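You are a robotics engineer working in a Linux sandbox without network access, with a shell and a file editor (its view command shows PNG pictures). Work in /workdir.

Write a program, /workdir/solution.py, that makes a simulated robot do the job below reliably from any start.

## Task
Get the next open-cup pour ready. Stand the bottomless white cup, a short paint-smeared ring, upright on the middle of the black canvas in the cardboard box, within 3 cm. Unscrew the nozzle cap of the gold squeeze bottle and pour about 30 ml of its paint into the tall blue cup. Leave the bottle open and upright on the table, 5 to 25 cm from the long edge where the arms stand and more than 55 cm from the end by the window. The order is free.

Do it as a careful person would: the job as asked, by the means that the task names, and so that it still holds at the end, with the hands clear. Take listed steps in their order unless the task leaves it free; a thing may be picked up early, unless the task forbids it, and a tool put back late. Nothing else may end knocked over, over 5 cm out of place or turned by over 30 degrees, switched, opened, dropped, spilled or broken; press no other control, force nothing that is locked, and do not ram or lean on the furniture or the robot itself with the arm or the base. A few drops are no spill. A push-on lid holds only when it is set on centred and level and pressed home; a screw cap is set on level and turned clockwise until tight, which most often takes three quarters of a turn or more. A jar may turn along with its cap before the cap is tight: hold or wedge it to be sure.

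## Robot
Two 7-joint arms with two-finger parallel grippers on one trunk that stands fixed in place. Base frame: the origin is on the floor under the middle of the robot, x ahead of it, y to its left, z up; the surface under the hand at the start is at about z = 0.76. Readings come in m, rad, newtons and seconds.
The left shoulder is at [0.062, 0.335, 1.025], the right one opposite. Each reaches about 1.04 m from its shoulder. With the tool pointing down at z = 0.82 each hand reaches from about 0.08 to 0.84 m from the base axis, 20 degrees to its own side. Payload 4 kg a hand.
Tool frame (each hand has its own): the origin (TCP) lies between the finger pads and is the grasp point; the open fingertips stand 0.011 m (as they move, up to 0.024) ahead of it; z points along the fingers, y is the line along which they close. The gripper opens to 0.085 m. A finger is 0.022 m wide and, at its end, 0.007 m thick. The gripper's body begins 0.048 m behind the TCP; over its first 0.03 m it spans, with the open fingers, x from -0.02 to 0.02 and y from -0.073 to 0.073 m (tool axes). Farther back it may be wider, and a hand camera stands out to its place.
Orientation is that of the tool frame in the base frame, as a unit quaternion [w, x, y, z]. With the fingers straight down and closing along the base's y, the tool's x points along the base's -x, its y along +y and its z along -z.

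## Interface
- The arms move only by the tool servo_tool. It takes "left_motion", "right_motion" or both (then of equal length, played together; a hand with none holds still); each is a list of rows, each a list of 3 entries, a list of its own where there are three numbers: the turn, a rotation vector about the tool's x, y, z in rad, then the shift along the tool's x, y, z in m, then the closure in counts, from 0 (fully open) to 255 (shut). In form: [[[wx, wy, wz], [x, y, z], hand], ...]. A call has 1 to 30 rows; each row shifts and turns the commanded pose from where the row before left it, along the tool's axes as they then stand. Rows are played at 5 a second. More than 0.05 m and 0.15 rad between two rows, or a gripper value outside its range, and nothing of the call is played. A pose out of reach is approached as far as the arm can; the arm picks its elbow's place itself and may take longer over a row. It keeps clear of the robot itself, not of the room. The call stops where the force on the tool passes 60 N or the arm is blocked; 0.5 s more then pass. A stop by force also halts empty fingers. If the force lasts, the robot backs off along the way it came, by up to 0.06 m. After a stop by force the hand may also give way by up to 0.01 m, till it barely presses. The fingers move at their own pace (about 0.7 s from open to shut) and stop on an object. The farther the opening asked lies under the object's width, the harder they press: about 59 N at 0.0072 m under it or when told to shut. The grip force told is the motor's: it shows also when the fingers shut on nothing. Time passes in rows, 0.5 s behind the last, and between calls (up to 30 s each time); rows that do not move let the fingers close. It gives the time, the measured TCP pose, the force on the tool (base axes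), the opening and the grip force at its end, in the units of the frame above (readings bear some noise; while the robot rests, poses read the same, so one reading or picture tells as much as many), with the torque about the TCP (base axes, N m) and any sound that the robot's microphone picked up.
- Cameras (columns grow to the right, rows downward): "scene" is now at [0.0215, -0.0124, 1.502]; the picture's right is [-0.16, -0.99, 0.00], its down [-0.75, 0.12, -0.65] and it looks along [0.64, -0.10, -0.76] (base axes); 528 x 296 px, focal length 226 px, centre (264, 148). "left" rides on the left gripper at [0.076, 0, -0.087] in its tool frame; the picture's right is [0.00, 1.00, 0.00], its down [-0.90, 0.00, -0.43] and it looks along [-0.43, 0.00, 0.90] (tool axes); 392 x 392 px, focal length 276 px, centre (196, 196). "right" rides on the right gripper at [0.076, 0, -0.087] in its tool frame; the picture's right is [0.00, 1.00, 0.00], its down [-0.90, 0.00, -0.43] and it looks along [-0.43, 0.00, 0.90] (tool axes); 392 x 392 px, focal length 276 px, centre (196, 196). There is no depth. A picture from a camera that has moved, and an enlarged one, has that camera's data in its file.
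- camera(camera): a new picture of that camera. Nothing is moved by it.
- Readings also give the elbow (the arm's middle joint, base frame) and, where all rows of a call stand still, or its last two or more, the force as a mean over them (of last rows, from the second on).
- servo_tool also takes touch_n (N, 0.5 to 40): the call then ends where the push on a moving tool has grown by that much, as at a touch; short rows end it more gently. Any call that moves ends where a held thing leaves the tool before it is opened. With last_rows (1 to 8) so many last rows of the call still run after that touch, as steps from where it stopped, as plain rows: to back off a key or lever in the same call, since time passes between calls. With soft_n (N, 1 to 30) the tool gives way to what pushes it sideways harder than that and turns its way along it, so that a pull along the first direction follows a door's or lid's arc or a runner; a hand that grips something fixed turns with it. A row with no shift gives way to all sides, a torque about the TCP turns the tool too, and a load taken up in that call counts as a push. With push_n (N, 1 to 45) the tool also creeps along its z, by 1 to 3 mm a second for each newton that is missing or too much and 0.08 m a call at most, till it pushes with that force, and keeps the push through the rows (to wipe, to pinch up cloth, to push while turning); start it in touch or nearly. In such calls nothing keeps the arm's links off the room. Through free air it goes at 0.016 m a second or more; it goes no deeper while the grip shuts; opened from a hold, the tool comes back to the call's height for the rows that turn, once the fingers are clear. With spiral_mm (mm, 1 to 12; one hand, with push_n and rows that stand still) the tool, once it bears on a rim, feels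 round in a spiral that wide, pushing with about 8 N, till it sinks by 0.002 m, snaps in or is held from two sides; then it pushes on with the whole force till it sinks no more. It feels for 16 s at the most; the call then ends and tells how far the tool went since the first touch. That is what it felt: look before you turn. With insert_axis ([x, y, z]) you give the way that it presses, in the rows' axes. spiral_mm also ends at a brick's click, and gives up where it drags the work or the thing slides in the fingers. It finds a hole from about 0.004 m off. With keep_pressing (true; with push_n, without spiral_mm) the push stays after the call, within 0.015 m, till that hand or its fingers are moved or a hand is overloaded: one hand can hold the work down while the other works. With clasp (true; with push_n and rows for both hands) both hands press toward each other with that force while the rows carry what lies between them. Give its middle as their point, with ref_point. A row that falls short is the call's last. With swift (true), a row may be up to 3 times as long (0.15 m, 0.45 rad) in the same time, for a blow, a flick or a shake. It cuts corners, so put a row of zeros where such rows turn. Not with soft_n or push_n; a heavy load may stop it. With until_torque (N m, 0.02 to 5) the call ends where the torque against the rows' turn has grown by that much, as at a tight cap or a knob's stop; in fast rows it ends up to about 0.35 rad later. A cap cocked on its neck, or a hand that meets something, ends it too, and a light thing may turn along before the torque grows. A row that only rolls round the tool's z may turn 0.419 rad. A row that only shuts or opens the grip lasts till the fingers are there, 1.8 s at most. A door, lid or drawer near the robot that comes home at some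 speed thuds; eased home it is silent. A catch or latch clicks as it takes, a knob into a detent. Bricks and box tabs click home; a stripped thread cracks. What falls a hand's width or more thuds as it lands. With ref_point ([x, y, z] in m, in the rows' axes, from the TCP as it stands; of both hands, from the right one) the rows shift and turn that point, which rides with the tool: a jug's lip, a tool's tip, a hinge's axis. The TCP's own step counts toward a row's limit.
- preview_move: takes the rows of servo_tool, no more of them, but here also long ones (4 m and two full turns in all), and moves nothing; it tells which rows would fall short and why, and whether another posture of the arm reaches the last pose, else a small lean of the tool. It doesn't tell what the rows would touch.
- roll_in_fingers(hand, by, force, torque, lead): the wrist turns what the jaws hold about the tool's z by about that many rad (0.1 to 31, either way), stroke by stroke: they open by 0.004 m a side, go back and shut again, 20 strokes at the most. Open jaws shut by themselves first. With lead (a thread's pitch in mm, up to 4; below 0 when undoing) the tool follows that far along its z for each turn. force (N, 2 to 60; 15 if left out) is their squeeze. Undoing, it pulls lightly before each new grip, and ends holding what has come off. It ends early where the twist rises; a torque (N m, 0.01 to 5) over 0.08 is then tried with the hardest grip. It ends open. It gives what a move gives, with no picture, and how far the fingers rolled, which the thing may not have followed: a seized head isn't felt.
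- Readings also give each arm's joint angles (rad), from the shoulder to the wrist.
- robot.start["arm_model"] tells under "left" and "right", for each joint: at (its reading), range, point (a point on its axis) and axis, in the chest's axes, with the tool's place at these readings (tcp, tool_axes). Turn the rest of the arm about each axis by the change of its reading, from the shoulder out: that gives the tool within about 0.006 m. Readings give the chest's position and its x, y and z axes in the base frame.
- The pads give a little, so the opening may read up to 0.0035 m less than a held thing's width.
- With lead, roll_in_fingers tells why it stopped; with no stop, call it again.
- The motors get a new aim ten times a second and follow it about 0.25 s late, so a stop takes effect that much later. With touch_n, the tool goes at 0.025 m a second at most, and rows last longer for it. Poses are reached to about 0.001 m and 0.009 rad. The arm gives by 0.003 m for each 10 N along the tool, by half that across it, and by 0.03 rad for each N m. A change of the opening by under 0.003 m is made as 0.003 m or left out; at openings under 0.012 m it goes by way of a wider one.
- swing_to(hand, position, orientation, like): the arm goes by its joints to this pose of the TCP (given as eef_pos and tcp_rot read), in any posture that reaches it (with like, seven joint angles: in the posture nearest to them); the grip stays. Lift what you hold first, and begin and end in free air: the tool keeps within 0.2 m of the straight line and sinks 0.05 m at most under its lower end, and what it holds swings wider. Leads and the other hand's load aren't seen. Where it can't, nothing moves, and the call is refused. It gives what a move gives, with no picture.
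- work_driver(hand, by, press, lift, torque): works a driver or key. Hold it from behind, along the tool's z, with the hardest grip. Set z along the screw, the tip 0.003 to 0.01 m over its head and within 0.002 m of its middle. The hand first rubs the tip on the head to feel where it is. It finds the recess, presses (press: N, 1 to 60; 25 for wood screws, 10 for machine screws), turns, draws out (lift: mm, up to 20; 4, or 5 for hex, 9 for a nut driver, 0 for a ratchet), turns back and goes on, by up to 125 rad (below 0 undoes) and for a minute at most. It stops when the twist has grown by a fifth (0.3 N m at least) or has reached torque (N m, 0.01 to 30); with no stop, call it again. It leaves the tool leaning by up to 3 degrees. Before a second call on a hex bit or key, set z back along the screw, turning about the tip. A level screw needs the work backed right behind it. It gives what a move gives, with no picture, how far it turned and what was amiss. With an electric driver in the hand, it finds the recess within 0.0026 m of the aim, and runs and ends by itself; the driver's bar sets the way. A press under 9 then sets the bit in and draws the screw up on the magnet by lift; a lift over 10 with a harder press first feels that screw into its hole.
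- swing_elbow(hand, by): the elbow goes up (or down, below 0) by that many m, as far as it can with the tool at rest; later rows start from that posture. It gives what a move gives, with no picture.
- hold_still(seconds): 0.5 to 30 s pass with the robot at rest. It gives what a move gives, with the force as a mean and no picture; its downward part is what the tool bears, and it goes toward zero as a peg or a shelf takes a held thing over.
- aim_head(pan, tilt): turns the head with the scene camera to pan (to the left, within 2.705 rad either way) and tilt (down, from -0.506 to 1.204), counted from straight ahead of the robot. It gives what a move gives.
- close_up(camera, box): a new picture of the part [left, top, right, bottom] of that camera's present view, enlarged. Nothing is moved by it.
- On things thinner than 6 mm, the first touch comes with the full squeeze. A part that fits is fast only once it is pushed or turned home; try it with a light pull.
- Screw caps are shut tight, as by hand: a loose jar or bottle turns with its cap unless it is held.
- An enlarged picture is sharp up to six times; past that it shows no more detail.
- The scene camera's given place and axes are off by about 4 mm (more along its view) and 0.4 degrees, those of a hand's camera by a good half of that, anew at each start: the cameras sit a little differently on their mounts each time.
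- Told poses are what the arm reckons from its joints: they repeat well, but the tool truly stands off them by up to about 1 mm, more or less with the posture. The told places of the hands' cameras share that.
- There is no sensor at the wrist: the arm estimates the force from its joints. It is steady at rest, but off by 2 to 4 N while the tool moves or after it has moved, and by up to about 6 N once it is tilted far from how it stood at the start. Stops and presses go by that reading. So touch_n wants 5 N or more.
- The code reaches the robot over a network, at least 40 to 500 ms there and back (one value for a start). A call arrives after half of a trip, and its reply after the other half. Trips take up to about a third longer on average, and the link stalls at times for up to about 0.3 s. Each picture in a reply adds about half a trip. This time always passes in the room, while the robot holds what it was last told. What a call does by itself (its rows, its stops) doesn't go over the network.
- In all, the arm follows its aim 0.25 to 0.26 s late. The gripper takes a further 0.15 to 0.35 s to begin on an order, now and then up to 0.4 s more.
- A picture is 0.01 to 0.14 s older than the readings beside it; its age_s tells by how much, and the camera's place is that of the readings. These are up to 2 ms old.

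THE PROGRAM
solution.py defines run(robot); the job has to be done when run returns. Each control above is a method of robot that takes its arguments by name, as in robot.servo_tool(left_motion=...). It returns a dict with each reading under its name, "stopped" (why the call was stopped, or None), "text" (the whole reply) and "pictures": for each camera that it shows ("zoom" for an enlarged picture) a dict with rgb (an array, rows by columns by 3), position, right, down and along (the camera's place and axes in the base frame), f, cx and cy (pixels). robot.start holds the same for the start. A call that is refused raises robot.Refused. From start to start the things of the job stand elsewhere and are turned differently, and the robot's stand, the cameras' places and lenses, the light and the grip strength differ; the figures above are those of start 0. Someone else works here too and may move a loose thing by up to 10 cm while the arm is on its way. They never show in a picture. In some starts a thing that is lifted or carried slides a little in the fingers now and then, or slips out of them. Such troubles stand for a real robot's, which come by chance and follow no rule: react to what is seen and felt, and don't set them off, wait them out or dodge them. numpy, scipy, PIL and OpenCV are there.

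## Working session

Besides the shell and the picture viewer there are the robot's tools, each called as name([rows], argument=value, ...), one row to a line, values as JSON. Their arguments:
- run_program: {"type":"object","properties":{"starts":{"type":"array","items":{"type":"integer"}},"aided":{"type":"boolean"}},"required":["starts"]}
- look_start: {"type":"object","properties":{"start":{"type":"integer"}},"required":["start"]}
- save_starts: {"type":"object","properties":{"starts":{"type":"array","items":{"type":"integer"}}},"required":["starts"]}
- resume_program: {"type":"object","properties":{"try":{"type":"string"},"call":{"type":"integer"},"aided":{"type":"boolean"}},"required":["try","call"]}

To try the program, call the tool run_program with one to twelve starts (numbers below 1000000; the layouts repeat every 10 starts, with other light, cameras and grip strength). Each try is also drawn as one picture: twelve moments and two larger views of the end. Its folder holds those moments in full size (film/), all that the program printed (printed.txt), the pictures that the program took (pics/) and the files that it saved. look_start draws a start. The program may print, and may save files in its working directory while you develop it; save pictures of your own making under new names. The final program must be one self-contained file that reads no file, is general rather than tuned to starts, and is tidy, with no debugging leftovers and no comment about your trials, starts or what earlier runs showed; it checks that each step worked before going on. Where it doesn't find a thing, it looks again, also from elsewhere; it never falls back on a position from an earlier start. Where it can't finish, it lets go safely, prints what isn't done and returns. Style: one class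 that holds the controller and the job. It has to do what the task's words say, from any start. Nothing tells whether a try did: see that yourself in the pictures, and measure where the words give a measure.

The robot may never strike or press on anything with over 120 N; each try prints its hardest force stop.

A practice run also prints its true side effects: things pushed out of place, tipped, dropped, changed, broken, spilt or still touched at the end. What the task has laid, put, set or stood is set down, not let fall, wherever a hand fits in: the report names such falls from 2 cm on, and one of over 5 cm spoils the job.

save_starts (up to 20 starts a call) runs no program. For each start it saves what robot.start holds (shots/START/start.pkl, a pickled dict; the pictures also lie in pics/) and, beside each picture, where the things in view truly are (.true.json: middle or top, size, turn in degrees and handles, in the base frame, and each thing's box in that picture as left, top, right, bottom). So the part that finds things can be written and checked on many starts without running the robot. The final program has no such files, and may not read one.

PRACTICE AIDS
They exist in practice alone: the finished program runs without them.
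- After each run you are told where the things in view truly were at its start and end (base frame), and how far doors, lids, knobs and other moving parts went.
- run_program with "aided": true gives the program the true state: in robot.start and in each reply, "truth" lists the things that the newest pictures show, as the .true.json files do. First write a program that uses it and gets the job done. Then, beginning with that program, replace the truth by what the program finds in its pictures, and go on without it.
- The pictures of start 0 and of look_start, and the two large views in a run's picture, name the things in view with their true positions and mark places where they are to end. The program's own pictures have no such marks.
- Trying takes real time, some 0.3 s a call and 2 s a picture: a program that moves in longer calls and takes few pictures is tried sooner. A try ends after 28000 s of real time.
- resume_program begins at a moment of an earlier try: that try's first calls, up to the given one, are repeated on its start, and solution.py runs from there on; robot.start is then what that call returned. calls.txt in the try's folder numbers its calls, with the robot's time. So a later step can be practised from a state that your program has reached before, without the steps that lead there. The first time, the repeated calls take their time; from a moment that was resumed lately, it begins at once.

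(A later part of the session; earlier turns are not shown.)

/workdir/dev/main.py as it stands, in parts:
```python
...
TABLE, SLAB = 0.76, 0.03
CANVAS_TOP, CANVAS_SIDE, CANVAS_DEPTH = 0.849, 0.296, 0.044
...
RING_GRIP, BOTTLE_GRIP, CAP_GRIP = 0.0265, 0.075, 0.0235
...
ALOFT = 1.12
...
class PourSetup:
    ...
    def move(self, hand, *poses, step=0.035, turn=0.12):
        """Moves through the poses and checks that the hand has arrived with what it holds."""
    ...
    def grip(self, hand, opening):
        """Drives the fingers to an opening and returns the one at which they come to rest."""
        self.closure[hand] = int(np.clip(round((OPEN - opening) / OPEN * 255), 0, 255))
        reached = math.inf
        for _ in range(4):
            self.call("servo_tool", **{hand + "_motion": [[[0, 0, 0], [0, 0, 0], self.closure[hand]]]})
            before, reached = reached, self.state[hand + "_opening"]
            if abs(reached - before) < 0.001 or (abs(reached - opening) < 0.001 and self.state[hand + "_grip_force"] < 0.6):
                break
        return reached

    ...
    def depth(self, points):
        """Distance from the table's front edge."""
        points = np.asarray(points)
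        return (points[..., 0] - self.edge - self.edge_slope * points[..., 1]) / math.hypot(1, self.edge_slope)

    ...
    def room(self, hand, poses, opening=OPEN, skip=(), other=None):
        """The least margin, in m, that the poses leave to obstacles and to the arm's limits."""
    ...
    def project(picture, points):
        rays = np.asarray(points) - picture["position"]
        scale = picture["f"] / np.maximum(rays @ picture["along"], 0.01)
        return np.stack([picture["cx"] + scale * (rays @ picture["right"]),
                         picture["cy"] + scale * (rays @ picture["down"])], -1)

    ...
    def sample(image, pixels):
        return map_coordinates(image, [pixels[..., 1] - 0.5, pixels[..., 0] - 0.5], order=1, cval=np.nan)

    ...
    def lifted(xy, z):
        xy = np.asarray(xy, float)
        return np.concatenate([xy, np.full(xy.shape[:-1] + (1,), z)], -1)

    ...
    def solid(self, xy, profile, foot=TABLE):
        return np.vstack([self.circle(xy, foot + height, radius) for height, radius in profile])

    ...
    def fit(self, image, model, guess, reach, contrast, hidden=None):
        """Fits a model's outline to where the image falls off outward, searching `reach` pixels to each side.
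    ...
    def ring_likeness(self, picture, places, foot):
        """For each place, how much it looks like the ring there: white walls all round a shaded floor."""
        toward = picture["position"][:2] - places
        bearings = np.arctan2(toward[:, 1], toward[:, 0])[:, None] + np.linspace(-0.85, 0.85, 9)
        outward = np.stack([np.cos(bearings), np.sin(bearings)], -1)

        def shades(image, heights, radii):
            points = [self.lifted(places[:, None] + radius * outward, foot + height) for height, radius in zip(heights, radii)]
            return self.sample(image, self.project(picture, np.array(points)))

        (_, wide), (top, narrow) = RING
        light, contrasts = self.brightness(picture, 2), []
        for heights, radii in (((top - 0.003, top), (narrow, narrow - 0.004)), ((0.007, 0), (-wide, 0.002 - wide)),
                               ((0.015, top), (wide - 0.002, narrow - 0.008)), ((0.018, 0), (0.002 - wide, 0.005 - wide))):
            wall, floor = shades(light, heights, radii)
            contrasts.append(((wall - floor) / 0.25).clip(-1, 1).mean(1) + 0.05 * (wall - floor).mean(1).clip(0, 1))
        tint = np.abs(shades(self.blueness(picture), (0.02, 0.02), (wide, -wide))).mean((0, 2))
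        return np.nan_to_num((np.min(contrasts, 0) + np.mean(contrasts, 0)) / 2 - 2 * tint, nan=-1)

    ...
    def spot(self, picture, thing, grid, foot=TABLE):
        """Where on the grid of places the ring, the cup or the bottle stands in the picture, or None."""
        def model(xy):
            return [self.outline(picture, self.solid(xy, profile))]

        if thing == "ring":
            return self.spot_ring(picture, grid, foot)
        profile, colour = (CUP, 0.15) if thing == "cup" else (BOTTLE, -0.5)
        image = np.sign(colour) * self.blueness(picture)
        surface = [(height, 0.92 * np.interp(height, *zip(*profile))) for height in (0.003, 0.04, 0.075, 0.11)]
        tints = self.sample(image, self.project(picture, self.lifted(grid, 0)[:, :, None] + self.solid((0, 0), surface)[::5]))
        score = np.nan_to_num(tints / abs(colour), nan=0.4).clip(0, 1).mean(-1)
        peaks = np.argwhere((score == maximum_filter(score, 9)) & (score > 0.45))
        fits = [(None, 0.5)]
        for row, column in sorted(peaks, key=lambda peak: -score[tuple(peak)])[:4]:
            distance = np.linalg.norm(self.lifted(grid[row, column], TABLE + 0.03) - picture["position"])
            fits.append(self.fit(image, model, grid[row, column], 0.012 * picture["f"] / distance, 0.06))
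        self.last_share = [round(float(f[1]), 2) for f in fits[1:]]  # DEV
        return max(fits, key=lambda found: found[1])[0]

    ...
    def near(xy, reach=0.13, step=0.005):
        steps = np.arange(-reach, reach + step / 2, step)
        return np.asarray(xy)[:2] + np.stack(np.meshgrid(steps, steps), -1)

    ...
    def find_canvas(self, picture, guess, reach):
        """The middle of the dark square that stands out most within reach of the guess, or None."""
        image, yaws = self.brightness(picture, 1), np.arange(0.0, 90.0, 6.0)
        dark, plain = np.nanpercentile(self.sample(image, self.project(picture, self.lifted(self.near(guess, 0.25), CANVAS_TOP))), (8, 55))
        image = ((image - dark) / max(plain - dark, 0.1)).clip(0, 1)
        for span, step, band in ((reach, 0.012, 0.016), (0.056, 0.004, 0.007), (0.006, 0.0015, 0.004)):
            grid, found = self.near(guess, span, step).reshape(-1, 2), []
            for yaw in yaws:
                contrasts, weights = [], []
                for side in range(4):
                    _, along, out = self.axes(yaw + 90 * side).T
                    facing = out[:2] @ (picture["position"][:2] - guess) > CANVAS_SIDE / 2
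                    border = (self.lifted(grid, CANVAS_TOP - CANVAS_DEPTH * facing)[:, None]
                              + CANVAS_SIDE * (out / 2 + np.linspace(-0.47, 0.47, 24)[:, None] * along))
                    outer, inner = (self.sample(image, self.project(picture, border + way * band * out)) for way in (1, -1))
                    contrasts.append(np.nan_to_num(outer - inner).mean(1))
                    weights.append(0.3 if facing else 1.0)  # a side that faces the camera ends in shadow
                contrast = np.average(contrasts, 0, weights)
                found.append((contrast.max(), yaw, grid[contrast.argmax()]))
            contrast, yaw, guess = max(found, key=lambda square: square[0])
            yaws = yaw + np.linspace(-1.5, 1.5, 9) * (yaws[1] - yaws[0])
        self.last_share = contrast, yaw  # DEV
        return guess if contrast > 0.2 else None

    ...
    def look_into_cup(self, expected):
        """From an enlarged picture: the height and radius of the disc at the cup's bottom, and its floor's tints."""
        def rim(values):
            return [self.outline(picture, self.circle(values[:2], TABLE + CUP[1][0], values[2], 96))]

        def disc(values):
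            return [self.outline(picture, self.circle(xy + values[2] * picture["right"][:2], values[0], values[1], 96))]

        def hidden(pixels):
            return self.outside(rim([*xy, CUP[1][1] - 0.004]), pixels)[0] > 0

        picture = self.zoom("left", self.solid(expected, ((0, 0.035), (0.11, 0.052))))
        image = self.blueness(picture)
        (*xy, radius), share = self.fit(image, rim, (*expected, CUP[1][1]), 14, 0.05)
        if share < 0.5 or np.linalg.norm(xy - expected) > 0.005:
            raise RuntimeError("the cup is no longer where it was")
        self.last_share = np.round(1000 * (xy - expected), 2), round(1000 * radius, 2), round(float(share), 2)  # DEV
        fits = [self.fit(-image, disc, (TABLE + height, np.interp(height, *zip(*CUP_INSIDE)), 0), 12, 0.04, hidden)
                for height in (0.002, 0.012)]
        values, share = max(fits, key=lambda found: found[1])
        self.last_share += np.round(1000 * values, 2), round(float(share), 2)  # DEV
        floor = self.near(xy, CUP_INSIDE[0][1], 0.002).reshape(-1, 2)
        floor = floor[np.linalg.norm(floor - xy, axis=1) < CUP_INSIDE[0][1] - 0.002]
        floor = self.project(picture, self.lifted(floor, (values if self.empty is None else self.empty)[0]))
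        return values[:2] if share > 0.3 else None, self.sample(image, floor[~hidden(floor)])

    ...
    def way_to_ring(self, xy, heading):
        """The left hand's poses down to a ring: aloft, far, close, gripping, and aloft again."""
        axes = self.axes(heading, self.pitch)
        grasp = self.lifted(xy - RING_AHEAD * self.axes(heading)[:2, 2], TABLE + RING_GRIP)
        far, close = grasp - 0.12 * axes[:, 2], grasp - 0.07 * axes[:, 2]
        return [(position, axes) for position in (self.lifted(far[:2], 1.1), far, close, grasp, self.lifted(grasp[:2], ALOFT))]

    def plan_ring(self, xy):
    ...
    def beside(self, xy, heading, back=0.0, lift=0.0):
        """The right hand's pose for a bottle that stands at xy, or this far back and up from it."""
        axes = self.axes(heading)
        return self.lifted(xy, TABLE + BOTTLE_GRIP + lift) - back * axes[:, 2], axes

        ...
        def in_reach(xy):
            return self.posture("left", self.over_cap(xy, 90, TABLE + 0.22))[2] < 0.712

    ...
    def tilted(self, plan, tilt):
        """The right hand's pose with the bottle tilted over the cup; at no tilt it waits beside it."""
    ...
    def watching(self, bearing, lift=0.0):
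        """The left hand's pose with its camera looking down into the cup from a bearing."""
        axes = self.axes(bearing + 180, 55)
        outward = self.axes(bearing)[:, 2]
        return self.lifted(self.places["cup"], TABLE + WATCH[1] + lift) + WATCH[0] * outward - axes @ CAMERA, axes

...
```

```bash
cd /workdir/dev; sed -n 720,1100p main.py
```

```text
        self.release("left", OPEN)
        self.places.pop("ring")
        self.move("left", self.over_canvas(0.05, 0.92), step=0.015)
        self.move("left", self.over_canvas(0.12, 1.0))
        xy = self.ring_on_canvas()
        self.move("left", self.over_canvas(0.2, 1.06), self.over_canvas(0.3, ALOFT))
        self.refine_canvas()
        if np.linalg.norm(xy - self.canvas) > 0.018:
            raise RuntimeError("the ring stands off the middle of the canvas")

    # ------------------------------------------------------------ the bottle

    def beside(self, xy, heading, back=0.0, lift=0.0):
        """The right hand's pose for a bottle that stands at xy, or this far back and up from it."""
        axes = self.axes(heading)
        return self.lifted(xy, TABLE + BOTTLE_GRIP + lift) - back * axes[:, 2], axes

    def heading(self):
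        pointing = self.pose("right")[1][:, 2]
        return math.degrees(math.atan2(pointing[1], pointing[0]))

    def way_to_bottle(self, xy, heading):
        return [self.beside(xy, heading, back, lift) for back, lift in ((0.11, 0.2), (0.11, 0), (0.06, 0), (0, 0))]

    def plan_bottle(self, xy):
        options = [(self.room("right", self.filled(self.way_to_bottle(xy, heading)), AROUND_BOTTLE, skip=["bottle"]),
                    abs(heading - 80) * 1e-4, heading) for heading in range(10, 160, 5)]
        return self.choose(options, "take the bottle")

    def take_bottle(self, heading):
        """Finds the bottle from close by and grips it."""
        self.move("right", *self.way_to_bottle(self.track("right", "bottle"), heading)[2:], step=0.012)
        self.take("right", "bottle", BOTTLE_WIDTH, 0.009)
        self.check_seat()

    def hold_bottle(self):
        """Has the right hand hold the bottle from the side, in a new grip if it has slid in the old one."""
        if self.held["right"]:
            self.check_seat()
            if abs(self.slide) > 0.012:
                self.stand_bottle()
                self.regrip()
            return
        self.park("left")
        self.park("right")
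        xy = self.survey("bottle")
        self.glance("cup")
        heading = self.plan_bottle(xy)
        aloft, far = self.way_to_bottle(xy, heading)[:2]
        self.grip("right", AROUND_BOTTLE)
        self.move("right", (self.lifted(aloft[0][:2], 1.1), aloft[1]), aloft)
        self.raise_elbow("right")
        self.move("right", far)
        self.move("right", self.way_to_bottle(self.track("right", "bottle", settle=False), heading)[2], step=0.02)
        self.take_bottle(heading)
        self.trim_head(xy - self.pose("right")[0][:2])

    def leave_standing(self):
        """Opens the fingers round the bottle that stands in them and draws them back."""
        xy, heading = self.pose("right")[0][:2], self.heading()
        self.release("right", AROUND_BOTTLE)
        self.move("right", self.beside(xy, heading, 0.06), step=0.015)

    def regrip(self):
        self.leave_standing()
        self.take_bottle(self.heading())

    def way_with_bottle(self, xy, heading, height=0.0):
        """A free way for the upright bottle to at least this height over a place: low if it can be, or None."""
        start, first = self.pose("right")[0][:2], self.heading()
        options = []
        for lift in {max(0.03, height), max(0.14, height)}:
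            ends = self.beside(start, first, 0, lift), self.beside(xy, heading, 0, lift)
            ways = [(0, list(ends))]
            for via in range(45, 140, 15):
                turning = abs(via - first) + abs(via - heading) - abs(heading - first)
                ways.append((turning + 20, [ends[0], self.beside(start, via, 0, lift), self.beside(xy, via, 0, lift), ends[1]]))
            options += [(self.room("right", self.filled(way), BOTTLE_WIDTH), 0.05 * lift + 2e-5 * turning, way)
                        for turning, way in ways]
        return next(iter(self.ranked(options, 0.025)), None)

    def carry_bottle(self, way):
        self.move("right", self.raised("right", TABLE + BOTTLE_GRIP + 0.03), step=0.01)
        self.move("right", way[0], step=0.02)
        self.move("right", *way[1:], step=0.025)
        self.raise_elbow("right")
        self.check_seat()

    def stand_bottle(self, fits=lambda xy: True):
        """Stands the bottle, without letting go, at a near and roomy place of its strip that fits."""
        self.glance("cup")
        here, first = self.pose("right")[0][:2], self.heading()
        ys = np.arange(max(self.edge_span[0] + 0.6, -0.5), self.edge_span[1] - 0.1, 0.03)
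        options = []
        for xy in filter(fits, (self.on_table(depth, y) for depth in (0.09, 0.12, 0.15, 0.18, 0.21) for y in ys)):
            for heading in range(30, 140, 15):
                holding = self.room("right", [self.beside(xy, heading, 0, lift) for lift in (0, 0.135)], BOTTLE_WIDTH)
                leaving = self.room("right", [self.beside(xy, heading, back, lift)
                                              for back, lift in ((0, 0), (0.06, 0), (0.06, 0.2))], AROUND_BOTTLE)
                cost = 0.05 * np.linalg.norm(xy - here) + 3e-5 * abs(heading - first) + 0.05 * abs(self.depth(xy) - 0.15)
                options.append((min(holding, leaving), cost, (xy, heading)))
        for xy, heading in self.ranked(options, 0.035)[:40]:
            way = self.way_with_bottle(xy, heading)
            if way:
                self.carry_bottle(way)
                self.set_down("right", self.beside(xy, heading), max(self.slide, 0.0) + 0.012)
                return
        raise RuntimeError("there is no way to a place for the bottle")

    def over_cap(self, xy, heading, height):
        """The left hand's pose over a place, fingers down and closing along the heading."""
        options = [(self.lifted(xy, height), self.axes(heading + side, 90)) for side in (90, -90)]
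        return min(options, key=lambda pose: abs(self.posture("left", pose)[0][6]))

    def bring_bottle_into_reach(self):
        """Moves the bottle, if need be, to where the left hand gets over its cap."""
        def in_reach(xy):
            return self.posture("left", self.over_cap(xy, 90, TABLE + 0.22))[2] < 0.712

        position = self.pose("right")[0]
        if not in_reach(position[:2]) or position[2] > TABLE + BOTTLE_GRIP + 0.005 or self.depth(position) > self.wall - 0.07:
            self.stand_bottle(in_reach)
            self.regrip()

    def unscrew(self):
        xy, heading = self.pose("right")[0][:2], self.heading()
        hover = self.over_cap(xy, heading, TABLE + 0.22)
        self.swing("left", (np.array([0.36, 0.15, 1.08]), hover[1]))
        self.move("left", (self.lifted(xy + 0.06 * (SHOULDER["left"][:2] - xy), TABLE + 0.25), hover[1]), hover)
        self.grip("left", AROUND_CAP)
        if self.play("left", [self.over_cap(xy, heading, TABLE + CAP_FOOT + CAP_GRIP)], step=0.01, touch_n=10):
            raise RuntimeError("the fingers met the cap from above")
        if abs(self.grip("left", CAP_WIDTH - 0.003) - CAP_WIDTH) > 0.004 or self.state["left_grip_force"] < 3:
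            raise RuntimeError("the fingers missed the cap")
        for _ in range(3):
            reply = self.call("roll_in_fingers", hand="left", by=-12, force=30, torque=1.5, lead=-3)
            self.closure["left"] = 255 if reply["left_opening"] < CAP_WIDTH + 0.002 else 120
            if "come off" in reply["text"]:
                break
        else:
            raise RuntimeError("the cap did not come off")
        self.held["left"] = "cap", self.state["left_opening"]
        self.move("left", self.raised("left", TABLE + 0.215), step=0.01)

    def put_aside(self):
        """Stands what the left hand holds on a free place of the table."""
        if not self.held["left"]:
            return
        thing = self.held["left"][0]
        grip, opening, aloft = (CAP_GRIP, AROUND_CAP, 0.215) if thing == "cap" else (RING_GRIP, OPEN, 0.34)
        if thing == "ring":
            self.lift_clear("left")
        position, axes = self.pose("left")
        self.glance("cup")
        right = self.body("right", self.pose("right"), BOTTLE_WIDTH)
        options = []
        for depth in np.arange(0.06, self.wall - 0.05, 0.04):
            for y in np.arange(-0.2, self.edge_span[1] - 0.1, 0.04):
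                xy = self.on_table(depth, y)
                poses = [(self.lifted(xy, TABLE + height), axes) for height in (grip, 0.1, aloft)]
                options.append((self.room("left", poses, opening, other=right), 0.03 * np.linalg.norm(xy - position[:2]), poses))
        down, _, over = self.choose(options, f"put the {thing} down", 0.06)
        self.move("left", over)
        self.set_down("left", down)
        self.release("left", opening)
        self.move("left", over)

    def open_bottle(self):
        self.hold_bottle()
        if self.capped and not self.held["left"]:
            self.bring_bottle_into_reach()
            self.unscrew()
        self.put_aside()
        self.check_seat()
        if self.capped:
            raise RuntimeError("the cap is still on the bottle")

    def leave_bottle(self):
        self.hold_bottle()
        self.park("left")
        self.stand_bottle()
        self.leave_standing()
        if not 0.065 < self.depth(self.track("right", "bottle")) < 0.235:
            raise RuntimeError("the bottle stands outside its strip")

    # -------------------------------------------------------------- the pour

    def tilted(self, plan, tilt):
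        """The right hand's pose with the bottle tilted over the cup; at no tilt it waits beside it."""
        xy, heading, sign = plan
        axes = self.axes(heading, 0, sign * tilt)
        forward = sign * self.axes(heading)[:, 1]
        tilts = (0, 25, 50, 60, 70, 80, 90)
        short = np.interp(tilt, tilts, (0.105, 0.05, 0.004, 0.004, 0.004, 0.004, 0.004))
        height = np.interp(tilt, tilts, (0.185, 0.145, 0.095, 0.08, 0.06, 0.042, 0.03))
        lip = self.lifted(xy, TABLE + CUP[1][0] + height) - short * forward
        return lip - axes @ (self.mouth + [0, sign * (NECK - 0.001), 0]), axes

    def watching(self, bearing, lift=0.0):
        """The left hand's pose with its camera looking down into the cup from a bearing."""
        axes = self.axes(bearing + 180, 55)
        outward = self.axes(bearing)[:, 2]
        return self.lifted(self.places["cup"], TABLE + WATCH[1] + lift) + WATCH[0] * outward - axes @ CAMERA, axes

    def plan_pour(self):
        """The right hand's heading, the side to which it rolls, and the bearing from which the left one watches."""
        options = []
        for heading in range(30, 155, 10):
            for sign in (1, -1):
                poses = [self.tilted((self.places["cup"], heading, sign), tilt) for tilt in (0, 25, 50, 70, 90, 115)]
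                margin = self.room("right", poses, BOTTLE_WIDTH, skip=["cup"])
                if margin > 0:
                    right = np.vstack([self.body("right", pose, BOTTLE_WIDTH) for pose in poses])
                    for bearing in (heading, heading - sign * 30, heading - sign * 60):
                        watch = self.room("left", [self.watching(bearing, lift) for lift in (0, 0.1)], skip=["cup"], other=right)
                        cost = abs(heading - 90) * 5e-5 + abs(bearing - heading) * 3e-5
                        options.append((min(margin, 2 * watch), cost, (heading, sign, bearing)))
        for heading, sign, bearing in self.ranked(options):
            waiting = self.tilted((self.places["cup"], heading, sign), 0)[0]
            way = self.way_with_bottle(waiting[:2], heading, waiting[2] - TABLE - BOTTLE_GRIP)
            if way:
                return heading, sign, bearing, way
        raise RuntimeError("there is no room to pour")

    def tilt_to(self, plan, tilt):
        """Rolls the bottle from its present tilt to another, along the way that keeps it clear of the cup."""
        now = math.degrees(math.acos(np.clip(self.pose("right")[1][2, 0], -1, 1)))
        stops = sorted((stop for stop in (25, 50, 70, 90) if min(now, tilt) + 3 < stop < max(now, tilt) - 3), reverse=tilt < now)
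        self.move("right", *(self.tilted(plan, stop) for stop in [*stops, tilt]), turn=0.14)

    def stream(self, plan):
        """Steers the tilt for a slow, even flow until most of the dose is in."""
        readings = []
        while self.tilt < FULL_TILT and len(readings) < 120:
            self.tilt_to(plan, self.tilt)
            self.poured = self.gauge(plan[0])
            readings.append((self.state["clock"], self.poured))
            rate = max(0.0, np.polyfit(*zip(*readings[-3:]), 1)[0]) if len(readings) > 1 else 0.0
            self.say("    flow", round(self.tilt, 1), round(self.poured, 1), round(rate, 2), self.last_share)  # DEV
            if self.poured + 0.6 * rate > STREAM:
                break
            self.tilt += 2.5 if self.poured < 0.3 else np.clip(FLOW - rate, -2, 1.2)
        self.tilt_to(plan, REST_TILT)

    def dash(self, plan, amount):
        """Tips the bottle for somewhat less than this amount and takes it back, all in one move."""
        way = [self.tilted(plan, tilt) for tilt in np.linspace(REST_TILT, self.tilt, 6)]
        self.move("right", *way, *way[-1:] * min(round(3 * amount / FLOW), 15), *way[::-1], turn=0.14)
        self.tilt = min(self.tilt + 1.5, FULL_TILT)

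    def meter(self, plan):
        """Pours a stream, and then dashes until the settled level in the cup shows the dose."""
        if self.empty is None:
            disc, tints = self.look_into_cup(plan[0])
            if disc is None:
                raise RuntimeError("the floor of the cup is not seen")
            self.empty = np.r_[disc, np.median(tints)]
            self.say("    empty", self.empty, self.last_share)  # DEV
        if self.poured < STREAM - 3:
            self.stream(plan)
        for _ in range(10):
            self.call("hold_still", seconds=2.5)
            self.poured = self.gauge(plan[0])
            self.say("    settled", round(self.poured, 1), round(self.tilt, 1), self.last_share)  # DEV
            if self.poured > ENOUGH:
                return
            self.dash(plan, DOSE - self.poured)
        raise RuntimeError(f"only {self.poured:.0f} ml have come out")

    def pour(self):
        if self.poured > ENOUGH:
            return
        self.open_bottle()
        self.glance("cup")
        heading, sign, bearing, way = self.plan_pour()
        self.lift_clear("left")
        self.swing("left", self.watching(bearing, 0.1))
        self.track("left", "cup", settle=False)
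        self.carry_bottle(way)
        self.move("left", self.watching(bearing))
        plan = self.track("left", "cup"), heading, sign
        try:
            self.move("right", self.tilted(plan, 0))
            self.tilt_to(plan, DRY_TILT)
            self.check_seat()
            if self.capped or abs(self.slide) > 0.012:
                raise RuntimeError("the bottle has slid in the fingers, or its mouth is not seen")
            self.meter(plan)
        finally:
            if self.held["right"]:
                self.tilt_to(plan, 0)

    # --------------------------------------------------------------- the job

    def get_ready(self):
        self.park("right")
        self.park("left")
        for pan, tilt in ((0.0, 0.92), (-0.2, 0.8), (0.2, 1.05)):
            self.aim_head(pan, tilt)
            if self.find_table(self.look("scene")):
                break
        else:
            raise RuntimeError("the table and the box were not found")
        self.survey("cup")
        self.survey("bottle")

    def let_go(self):
        """Feels down with whatever a hand still holds until it stands, and opens that hand."""
        for hand in SIDE:
            if self.held[hand]:
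                position, axes = self.pose(hand)
                self.play(hand, [(self.lifted(position[:2], TABLE + 0.02), axes)], step=0.004, touch_n=6)
                self.release(hand, OPEN)
            self.park(hand)

    def attempt(self, step, tries=6):
        """Tries a step until it works, with the empty hands drawn back after each failure."""
        for _ in range(tries):
            try:
                step()
                return True
            except RuntimeError as trouble:
                print(f"{step.__name__}: {trouble}")
                self.say("TROUBLE", trouble), self.look("scene"), self.look("left"), self.look("right")  # DEV
            for hand in SIDE:
                with suppress(RuntimeError):
                    self.park(hand)
        return False

    def run(self):
        if not self.attempt(self.get_ready):
            print("Not done: the whole job.")
            return
        undone = []
        if not self.attempt(self.place_ring):
            undone.append("standing the ring on the canvas")
            self.attempt(self.put_aside)
        if not self.attempt(self.open_bottle):
            undone += ["opening the bottle", "pouring"]
        elif not self.attempt(self.pour):
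            undone.append("pouring")
        if not self.attempt(self.leave_bottle):
            undone.append("leaving the bottle in its place")
        if not self.attempt(self.let_go):
            undone.append("drawing the hands clear")
        print(f"The blue cup holds about {self.poured:.0f} ml.")
        print("Not done: " + "; ".join(undone) + "." if undone else "The job is done.")


def run(robot):
    PourSetup(robot).run()
```

```bash
cd /workdir/dev; cat build.sh; cat wrap.py; cat t12.py; cat t5.py | head -60; python -c "import pyflakes; print('pyflakes')"; awk 'length>120' main.py | wc -l
```

```text
#!/bin/bash
cd /workdir/dev; (cat main.py wrap.py; echo "MODE = '$1'") > ../solution.py; python -c "import ast;ast.parse(open('../solution.py').read())"


import pickle, traceback, time
np.set_printoptions(precision=4, suppress=True, linewidth=220)
NAMES = {'ring': 'bottomless plastic cup', 'cup': 'blue rinsing cup', 'bottle': 'gold paint bottle', 'cap': 'gold paint bottle nozzle cap', 'canvas': 'wet black canvas'}


class Dev(PourSetup):
    n = 0
    truth = {}
    log = None

    def say(self, *a):
        if self.log is None: Dev.log = open('log.txt', 'w')
        print(*a, file=self.log, flush=True)

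    def call(self, control, **k):
        who = [f.name for f in traceback.extract_stack()[:-1] if f.name not in ('call', 'run', 'play', '<module>', 'attempt', '_run_code', '_run_module_as_main')][-3:]
        self.n += 1
        try:
            r = super().call(control, **k)
        except RuntimeError as e:
            self.say(self.n, who, 'REFUSED', e); raise
        self.rel = ''
        for t in r.get('truth') or []:
            old = self.truth.get(t['name'])
            if t['name'] == NAMES['ring'] and self.held['left'] and self.held['left'][0] == 'ring':
                p, ax = self.pose('left'); rel = 1000 * ax.T @ (np.array(t['centre']) - p); self.rel = 'REL %.0f %.0f %.0f' % tuple(rel)
            elif old and t['name'] in NAMES.values() and (np.linalg.norm(np.subtract(old['centre'], t['centre'])) > 0.003 or abs(old['tilt'] - t['tilt']) > 2):
                self.say('      MOVED', t['name'], old['centre'], '->', t['centre'], 'tilt', t['tilt'])
            self.truth[t['name']] = t
        hand = k.get('hand') or ('left' if 'left_motion' in k else 'right' if 'right_motion' in k else None)
        head = f"{self.n} {self.state['clock']} {'>'.join(who)} {control}"
        if hand:
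            s = self.state
            self.say(head, hand, s[hand + '_eef_pos'], 'q', np.round(s[hand + '_joint angles'], 2), 'el', s[hand + '_elbow'][2], 'F', s[hand + '_force'], 'op', s[hand + '_opening'], s[hand + '_grip_force'], self.rel, (r['stopped'] or '')[:150], r['text'][-110:].replace('\n', '|') if control == 'roll_in_fingers' else '')
        else:
            self.say(head, k)
        for line in r.get('text', '').split('\n'):
            if 'thud' in line or 'sound' in line or 'heard' in line: self.say('      SOUND', line[:200])
        for c, p in r.get('pictures', {}).items():
            p = dict(p); p['rgb'] = cv2.imencode('.png', p['rgb'][:, :, ::-1])[1]
            pickle.dump({'pic': p, 'who': who, 'cam': k.get('camera'), 'zoom': c == 'zoom', 's': {a: b for a, b in self.state.items() if a not in ('pictures', 'text')}, 'truth': dict(self.truth), 'places': dict(self.places)}, open(f'p{self.n:03d}.pkl', 'wb'))
        return r

    def true(self, thing):
        t = self.truth.get(NAMES[thing]); return None if t is None else np.array(t['centre'])

    def spot(self, picture, thing, grid, *a, **k):
        xy = super().spot(picture, thing, grid, *a, **k); t = self.true(thing)
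        self.say('    spot', thing, xy, getattr(self, 'last_share', ''), 'err', None if xy is None or t is None else (xy - t[:2]) * 1000, 'true', t)
        return xy

    def choose(self, options, what, *a):
        c = super().choose(options, what, *a)
        self.say('    choose', what, [(round(o[0], 3), round(o[1], 3)) for o in options if o[2] is c][:1], c if not what.startswith('put the') else c[0][0], 'of', sum(o[0] > 0.003 for o in options))
        return c

    def plan_pour(self):
        c = super().plan_pour(); self.say('    pour plan', c[:3]); return c

    def check_seat(self):
        try: super().check_seat()
        finally: self.say('    seat', np.array(self.last_share), self.capped)

    def find_table(self, p):
        r = super().find_table(p); self.say('    table', r, round(self.edge or 0, 3), self.edge_slope and round(self.edge_slope, 3), np.array(self.edge_span), self.wall); return r

    def find_canvas(self, p, g, reach):
        xy = super().find_canvas(p, g, reach); t = self.true('canvas')
        self.say('    canvas', xy, np.array(self.last_share), 'err', None if xy is None or t is None else (xy - t[:2]) * 1000); return xy

    def dump(self):
        xy = self.survey('cup'); self.places.pop('ring', None)
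        hand, h = max(((hand, SIDE[hand] * -h) for hand in SIDE for h in range(10, 160, 5)), key=lambda o: self.room(o[0], self.filled(self.way_to_bottle(xy, o[1])), OPEN, skip=['cup']))
        aloft, far = self.way_to_bottle(xy, h)[:2]
        self.grip(hand, OPEN)
        self.swing(hand, (self.lifted(aloft[0][:2], 1.1), aloft[1]))
        self.play(hand, [aloft, self.beside(xy, h, 0.13, -0.02)])
        xy = self.true('cup')[:2]
        self.play(hand, [self.beside(xy, h, 0.08, -0.02), self.beside(xy, h, 0, -0.02)], step=0.015)
        self.grip(hand, 0.069)
        self.play(hand, [self.beside(xy, h, 0, 0.08)])
        sign = max((1, -1), key=lambda s: self.room(hand, [(self.beside(xy, h, 0, 0.08)[0], self.axes(h, 0, s * 150))], OPEN, skip=['cup']))
        self.play(hand, [(self.beside(xy, h, 0, 0.08)[0], self.axes(h, 0, sign * t)) for t in (70, 160)], turn=0.14)
        self.call('hold_still', seconds=15)
        self.play(hand, [(self.beside(xy, h, 0, 0.08)[0], self.axes(h, 0, sign * t)) for t in (70, 0)], turn=0.14)
        self.call('hold_still', seconds=3)
        self.look('scene'); self.zoom('scene', self.circle(xy, 0.93, 0.09)); self.look(hand)
        self.look('scene')


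def run(robot):
    d = Dev(robot)
    try:
        if MODE == 'ring':
            d.attempt(d.get_ready); print(d.attempt(d.place_ring)); return
        d.run()
        if MODE == 'dump': d.dump()
    except Exception:
        d.say(traceback.format_exc()); print(traceback.format_exc()[-600:])
# offline planning of the bottle's carries for all layouts
from t5 import *
import pickle
from scipy.spatial.transform import Rotation
class J(PourSetup):
    def pose(s,h): return s.at
    def glance(s,*a): pass
    def carry_bottle(s,way): s.at=way[-1]; s.way=way
    def set_down(s,h,g,sl): s.at=g
    def regrip(s): pass
rng=np.random.default_rng(int(sys.argv[1]))
def moved(j,thing):
    while 1:
        a=rng.uniform(0,6.28); xy=j.places[thing]+rng.uniform(0.05,0.1)*np.array([np.cos(a),np.sin(a)]); r=BULK[thing][0]
        if r<j.depth(xy)<0.3-r-0.01 and xy[1]<j.edge_span[1]-r and all(np.linalg.norm(xy-v)>r+BULK[k][0]+0.01 for k,v in j.places.items() if k!=thing):
            j.places[thing]=xy; return
def desc(j):
    w=j.way; j.way=None
    return '-' if w is None else '%s h%.0f lift%.2f n%d m%.0f'%(w[-1][0][:2],j.heading(),w[-1][0][2]-0.835,len(w),1000*j.room('right',j.filled(w),BOTTLE_WIDTH))
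for i in range(10):
  for n in range(int(sys.argv[2])):
    j=job(i); j.__class__=J; j.places.pop('ring'); j.way=None; out=[]
    if int(sys.argv[1]): moved(j,['cup','bottle'][n%2])
    try:
        xy=j.places['bottle']; h=j.plan_bottle(xy); j.places.pop('bottle'); j.at=j.beside(xy,h); out.append(f'{xy} h{h} cup{j.places["cup"]}')
        t0=time.time(); j.bring_bottle_into_reach(); out+=[desc(j),'t%.1f'%(time.time()-t0)]
        t0=time.time(); h,sg,b,way=j.plan_pour(); j.carry_bottle(way); out+=[(h,sg,b),desc(j),'t%.1f'%(time.time()-t0)]
        t0=time.time(); j.stand_bottle(); out+=[desc(j),'t%.1f'%(time.time()-t0)]
    except RuntimeError as e: out+=['FAIL',e,j.places]
    print(i,*out)
import sys,time
from main import *
np.set_printoptions(precision=3,suppress=True,linewidth=200)
class R: start=None
L=[((.386,.329),(.44,.029),(.437,-.163),.28,.047,.52),((.442,.029),(.371,-.135),(.447,-.452),.28,-.053,.42),((.467,.422),(.322,.12),(.458,-.101),.28,-.003,.47),((.384,.336),(.388,.067),(.362,-.232),.28,.047,.52),((.554,.163),(.38,-.013),(.404,-.318),.33,-.003,.47),((.288,.269),(.359,-.11),(.413,-.493),.23,-.053,.42),((.449,.114),(.261,.194),(.341,-.166),.23,.047,.52),((.311,.228),(.33,.336),(.503,.001),.28,.047,.52),((.406,.308),(.315,-.016),(.356,-.217),.23,-.003,.47),((.463,.165),(.456,-.128),(.33,-.369),.23,.047,.52)]
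def job(i):
    j=PourSetup(R); l=L[i]; j.places={k:np.array(v) for k,v in zip(('ring','cup','bottle'),l)}
    j.edge=l[3]; j.edge_slope=0; j.wall=0.3; j.edge_span=(-0.9,l[5]); j.canvas=np.array([l[3]+0.638,l[4]]); j.mouth=np.array([0.083,0,0]); j.pitch=42
    while j.posture('left',j.over_canvas(-0.005,0.894))[2]>0.722: j.pitch-=1
    return j
if __name__=='__main__':
  for i in range(10):
    j=job(i); j.places.pop('ring'); xy=j.places['bottle']
    print(i,'bottle',np.array([j.room('right',[j.beside(xy,h,b,l) for b,l in ((0.15,0.25),(0.15,0.1),(0.15,0),(0.08,0),(0,0))],AROUND_BOTTLE,skip=['bottle']) for h in range(-20,170,10)]))
13Traceback (most recent call last):
  File "<string>", line 1, in <module>
    import pyflakes; print('pyflakes')
    ^^^^^^^^^^^^^^^
ModuleNotFoundError: No module named 'pyflakes'
```

```bash
cd /workdir/dev; cp main.py main_v6.py
cat > final.sh <<'E'
#!/bin/bash
cd /workdir/dev; grep -v '# DEV' main.py > ../solution.py
python - <<'P'
import ast,re
src=open('/workdir/solution.py').read(); t=ast.parse(src)
names=[n.id for n in ast.walk(t) if isinstance(n,ast.Name) and isinstance(n.ctx,ast.Load)]
attrs=[n.attr for n in ast.walk(t) if isinstance(n,ast.Attribute) and isinstance(n.ctx,ast.Load)]
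for n in t.body:
    if isinstance(n,ast.Assign):
        for m in ast.walk(n):
            if isinstance(m,ast.Name) and isinstance(m.ctx,ast.Store) and m.id not in names: print('unused const',m.id)
    if isinstance(n,(ast.Import,ast.ImportFrom)):
        for a in n.names:
            if (a.asname or a.name) not in names: print('unused import',a.name)
for f in ast.walk(t):
    if isinstance(f,ast.FunctionDef):
        st={m.id for m in ast.walk(f) if isinstance(m,ast.Name) and isinstance(m.ctx,ast.Store)}|{a.arg for a in f.args.args}
        ld={m.id for m in ast.walk(f) if isinstance(m,ast.Name) and isinstance(m.ctx,ast.Load)}
        u=st-ld-{'_','self'}
        if u: print('unused in',f.name,u)
        if f.name not in attrs+names and f.name not in('__init__','run'): print('unused method',f.name)
stored={n.attr for n in ast.walk(t) if isinstance(n,ast.Attribute) and isinstance(n.ctx,ast.Store)}
print('unread attrs',stored-set(attrs))
for i,l in enumerate(src.split('\n'),1):
    if len(l)>120: print('long',i,len(l))
    if re.search(r'say\(|last_share|truth|pickle|open\(',l): print('LEFTOVER',i,l)
print(len(src.split('\n')),'lines')
P
E
chmod +x final.sh; ./final.sh
```

```text
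unused in look_into_cup {'radius'}
unread attrs set()
long 160 124
long 424 127
long 430 123
long 454 126
long 527 139
long 538 124
long 660 127
long 790 128
long 813 121
long 834 126
long 874 129
long 928 129
long 941 129
1061 lines
```

```bash
cd /workdir/dev; cat > /tmp/ed1.py <<'P'
s=open('main.py').read()
def rep(a,b):
    global s
    assert s.count(a)==1,(s.count(a),a)
    s=s.replace(a,b)
rep('''            if abs(reached - before) < 0.001 or (abs(reached - opening) < 0.001 and self.state[hand + "_grip_force"] < 0.6):
''','''            arrived = abs(reached - opening) < 0.001 and self.state[hand + "_grip_force"] < 0.6
            if arrived or abs(reached - before) < 0.001:
''')
rep('''            points = [self.lifted(places[:, None] + radius * outward, foot + height) for height, radius in zip(heights, radii)]
''','''            points = [self.lifted(places[:, None] + radius * outward, foot + height)
                      for height, radius in zip(heights, radii)]
''')
rep('''        for heights, radii in (((top - 0.003, top), (narrow, narrow - 0.004)), ((0.007, 0), (-wide, 0.002 - wide)),
                               ((0.015, top), (wide - 0.002, narrow - 0.008)), ((0.018, 0), (0.002 - wide, 0.005 - wide))):
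''','''        for heights, radii in (((top - 0.003, top), (narrow, narrow - 0.004)),
                               ((0.007, 0), (-wide, 0.002 - wide)),
                               ((0.015, top), (wide - 0.002, narrow - 0.008)),
                               ((0.018, 0), (0.002 - wide, 0.005 - wide))):
''')
rep('''        tints = self.sample(image, self.project(picture, self.lifted(grid, 0)[:, :, None] + self.solid((0, 0), surface)[::5]))
''','''        points = self.lifted(grid, 0)[:, :, None] + self.solid((0, 0), surface)[::5]
        tints = self.sample(image, self.project(picture, points))
''')
rep('''        dark, plain = np.nanpercentile(self.sample(image, self.project(picture, self.lifted(self.near(guess, 0.25), CANVAS_TOP))), (8, 55))
''','''        around = self.sample(image, self.project(picture, self.lifted(self.near(guess, 0.25), CANVAS_TOP)))
        dark, plain = np.nanpercentile(around, (8, 55))
''')
rep('''                    outer, inner = (self.sample(image, self.project(picture, border + way * band * out)) for way in (1, -1))
''','''                    outer, inner = (self.sample(image, self.project(picture, border + way * band * out))
                                    for way in (1, -1))
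''')
rep('''        return [(position, axes) for position in (self.lifted(far[:2], 1.1), far, close, grasp, self.lifted(grasp[:2], ALOFT))]
''','''        positions = self.lifted(far[:2], 1.1), far, close, grasp, self.lifted(grasp[:2], ALOFT)
        return [(position, axes) for position in positions]
''')
rep('''                ways.append((turning + 20, [ends[0], self.beside(start, via, 0, lift), self.beside(xy, via, 0, lift), ends[1]]))
''','''                turned = self.beside(start, via, 0, lift), self.beside(xy, via, 0, lift)
                ways.append((turning + 20, [ends[0], *turned, ends[1]]))
''')
rep('''                cost = 0.05 * np.linalg.norm(xy - here) + 3e-5 * abs(heading - first) + 0.05 * abs(self.depth(xy) - 0.15)
''','''                cost = 0.05 * (np.linalg.norm(xy - here) + abs(self.depth(xy) - 0.15)) + 3e-5 * abs(heading - first)
''')
rep('''        if not in_reach(position[:2]) or position[2] > TABLE + BOTTLE_GRIP + 0.005 or self.depth(position) > self.wall - 0.07:
''','''        standing = position[2] < TABLE + BOTTLE_GRIP + 0.005
        if not (standing and in_reach(position[:2]) and self.depth(position) < self.wall - 0.07):
''')
rep('''                options.append((self.room("left", poses, opening, other=right), 0.03 * np.linalg.norm(xy - position[:2]), poses))
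''','''                cost = 0.03 * np.linalg.norm(xy - position[:2])
                options.append((self.room("left", poses, opening, other=right), cost, poses))
''')
rep('''                        watch = self.room("left", [self.watching(bearing, lift) for lift in (0, 0.1)], skip=["cup"], other=right)
''','''                        watching = [self.watching(bearing, lift) for lift in (0, 0.1)]
                        watch = self.room("left", watching, skip=["cup"], other=right)
''')
rep('''        stops = sorted((stop for stop in (25, 50, 70, 90) if min(now, tilt) + 3 < stop < max(now, tilt) - 3), reverse=tilt < now)
        self.move("right", *(self.tilted(plan, stop) for stop in [*stops, tilt]), turn=0.14)
''','''        stops = [stop for stop in (25, 50, 70, 90) if min(now, tilt) + 3 < stop < max(now, tilt) - 3]
        stops.sort(reverse=tilt < now)
        self.move("right", *(self.tilted(plan, stop) for stop in [*stops, tilt]), turn=0.14)
''')
rep('''(*xy, radius), share = self.fit(image, rim''','''(*xy, _), share = self.fit(image, rim''')
rep('''np.round(1000 * (xy - expected), 2), round(1000 * radius, 2), round''','''np.round(1000 * (xy - expected), 2), round''')
open('main.py','w').write(s)
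P
python /tmp/ed1.py && ./final.sh
```

```text
unread attrs set()
1074 lines
```

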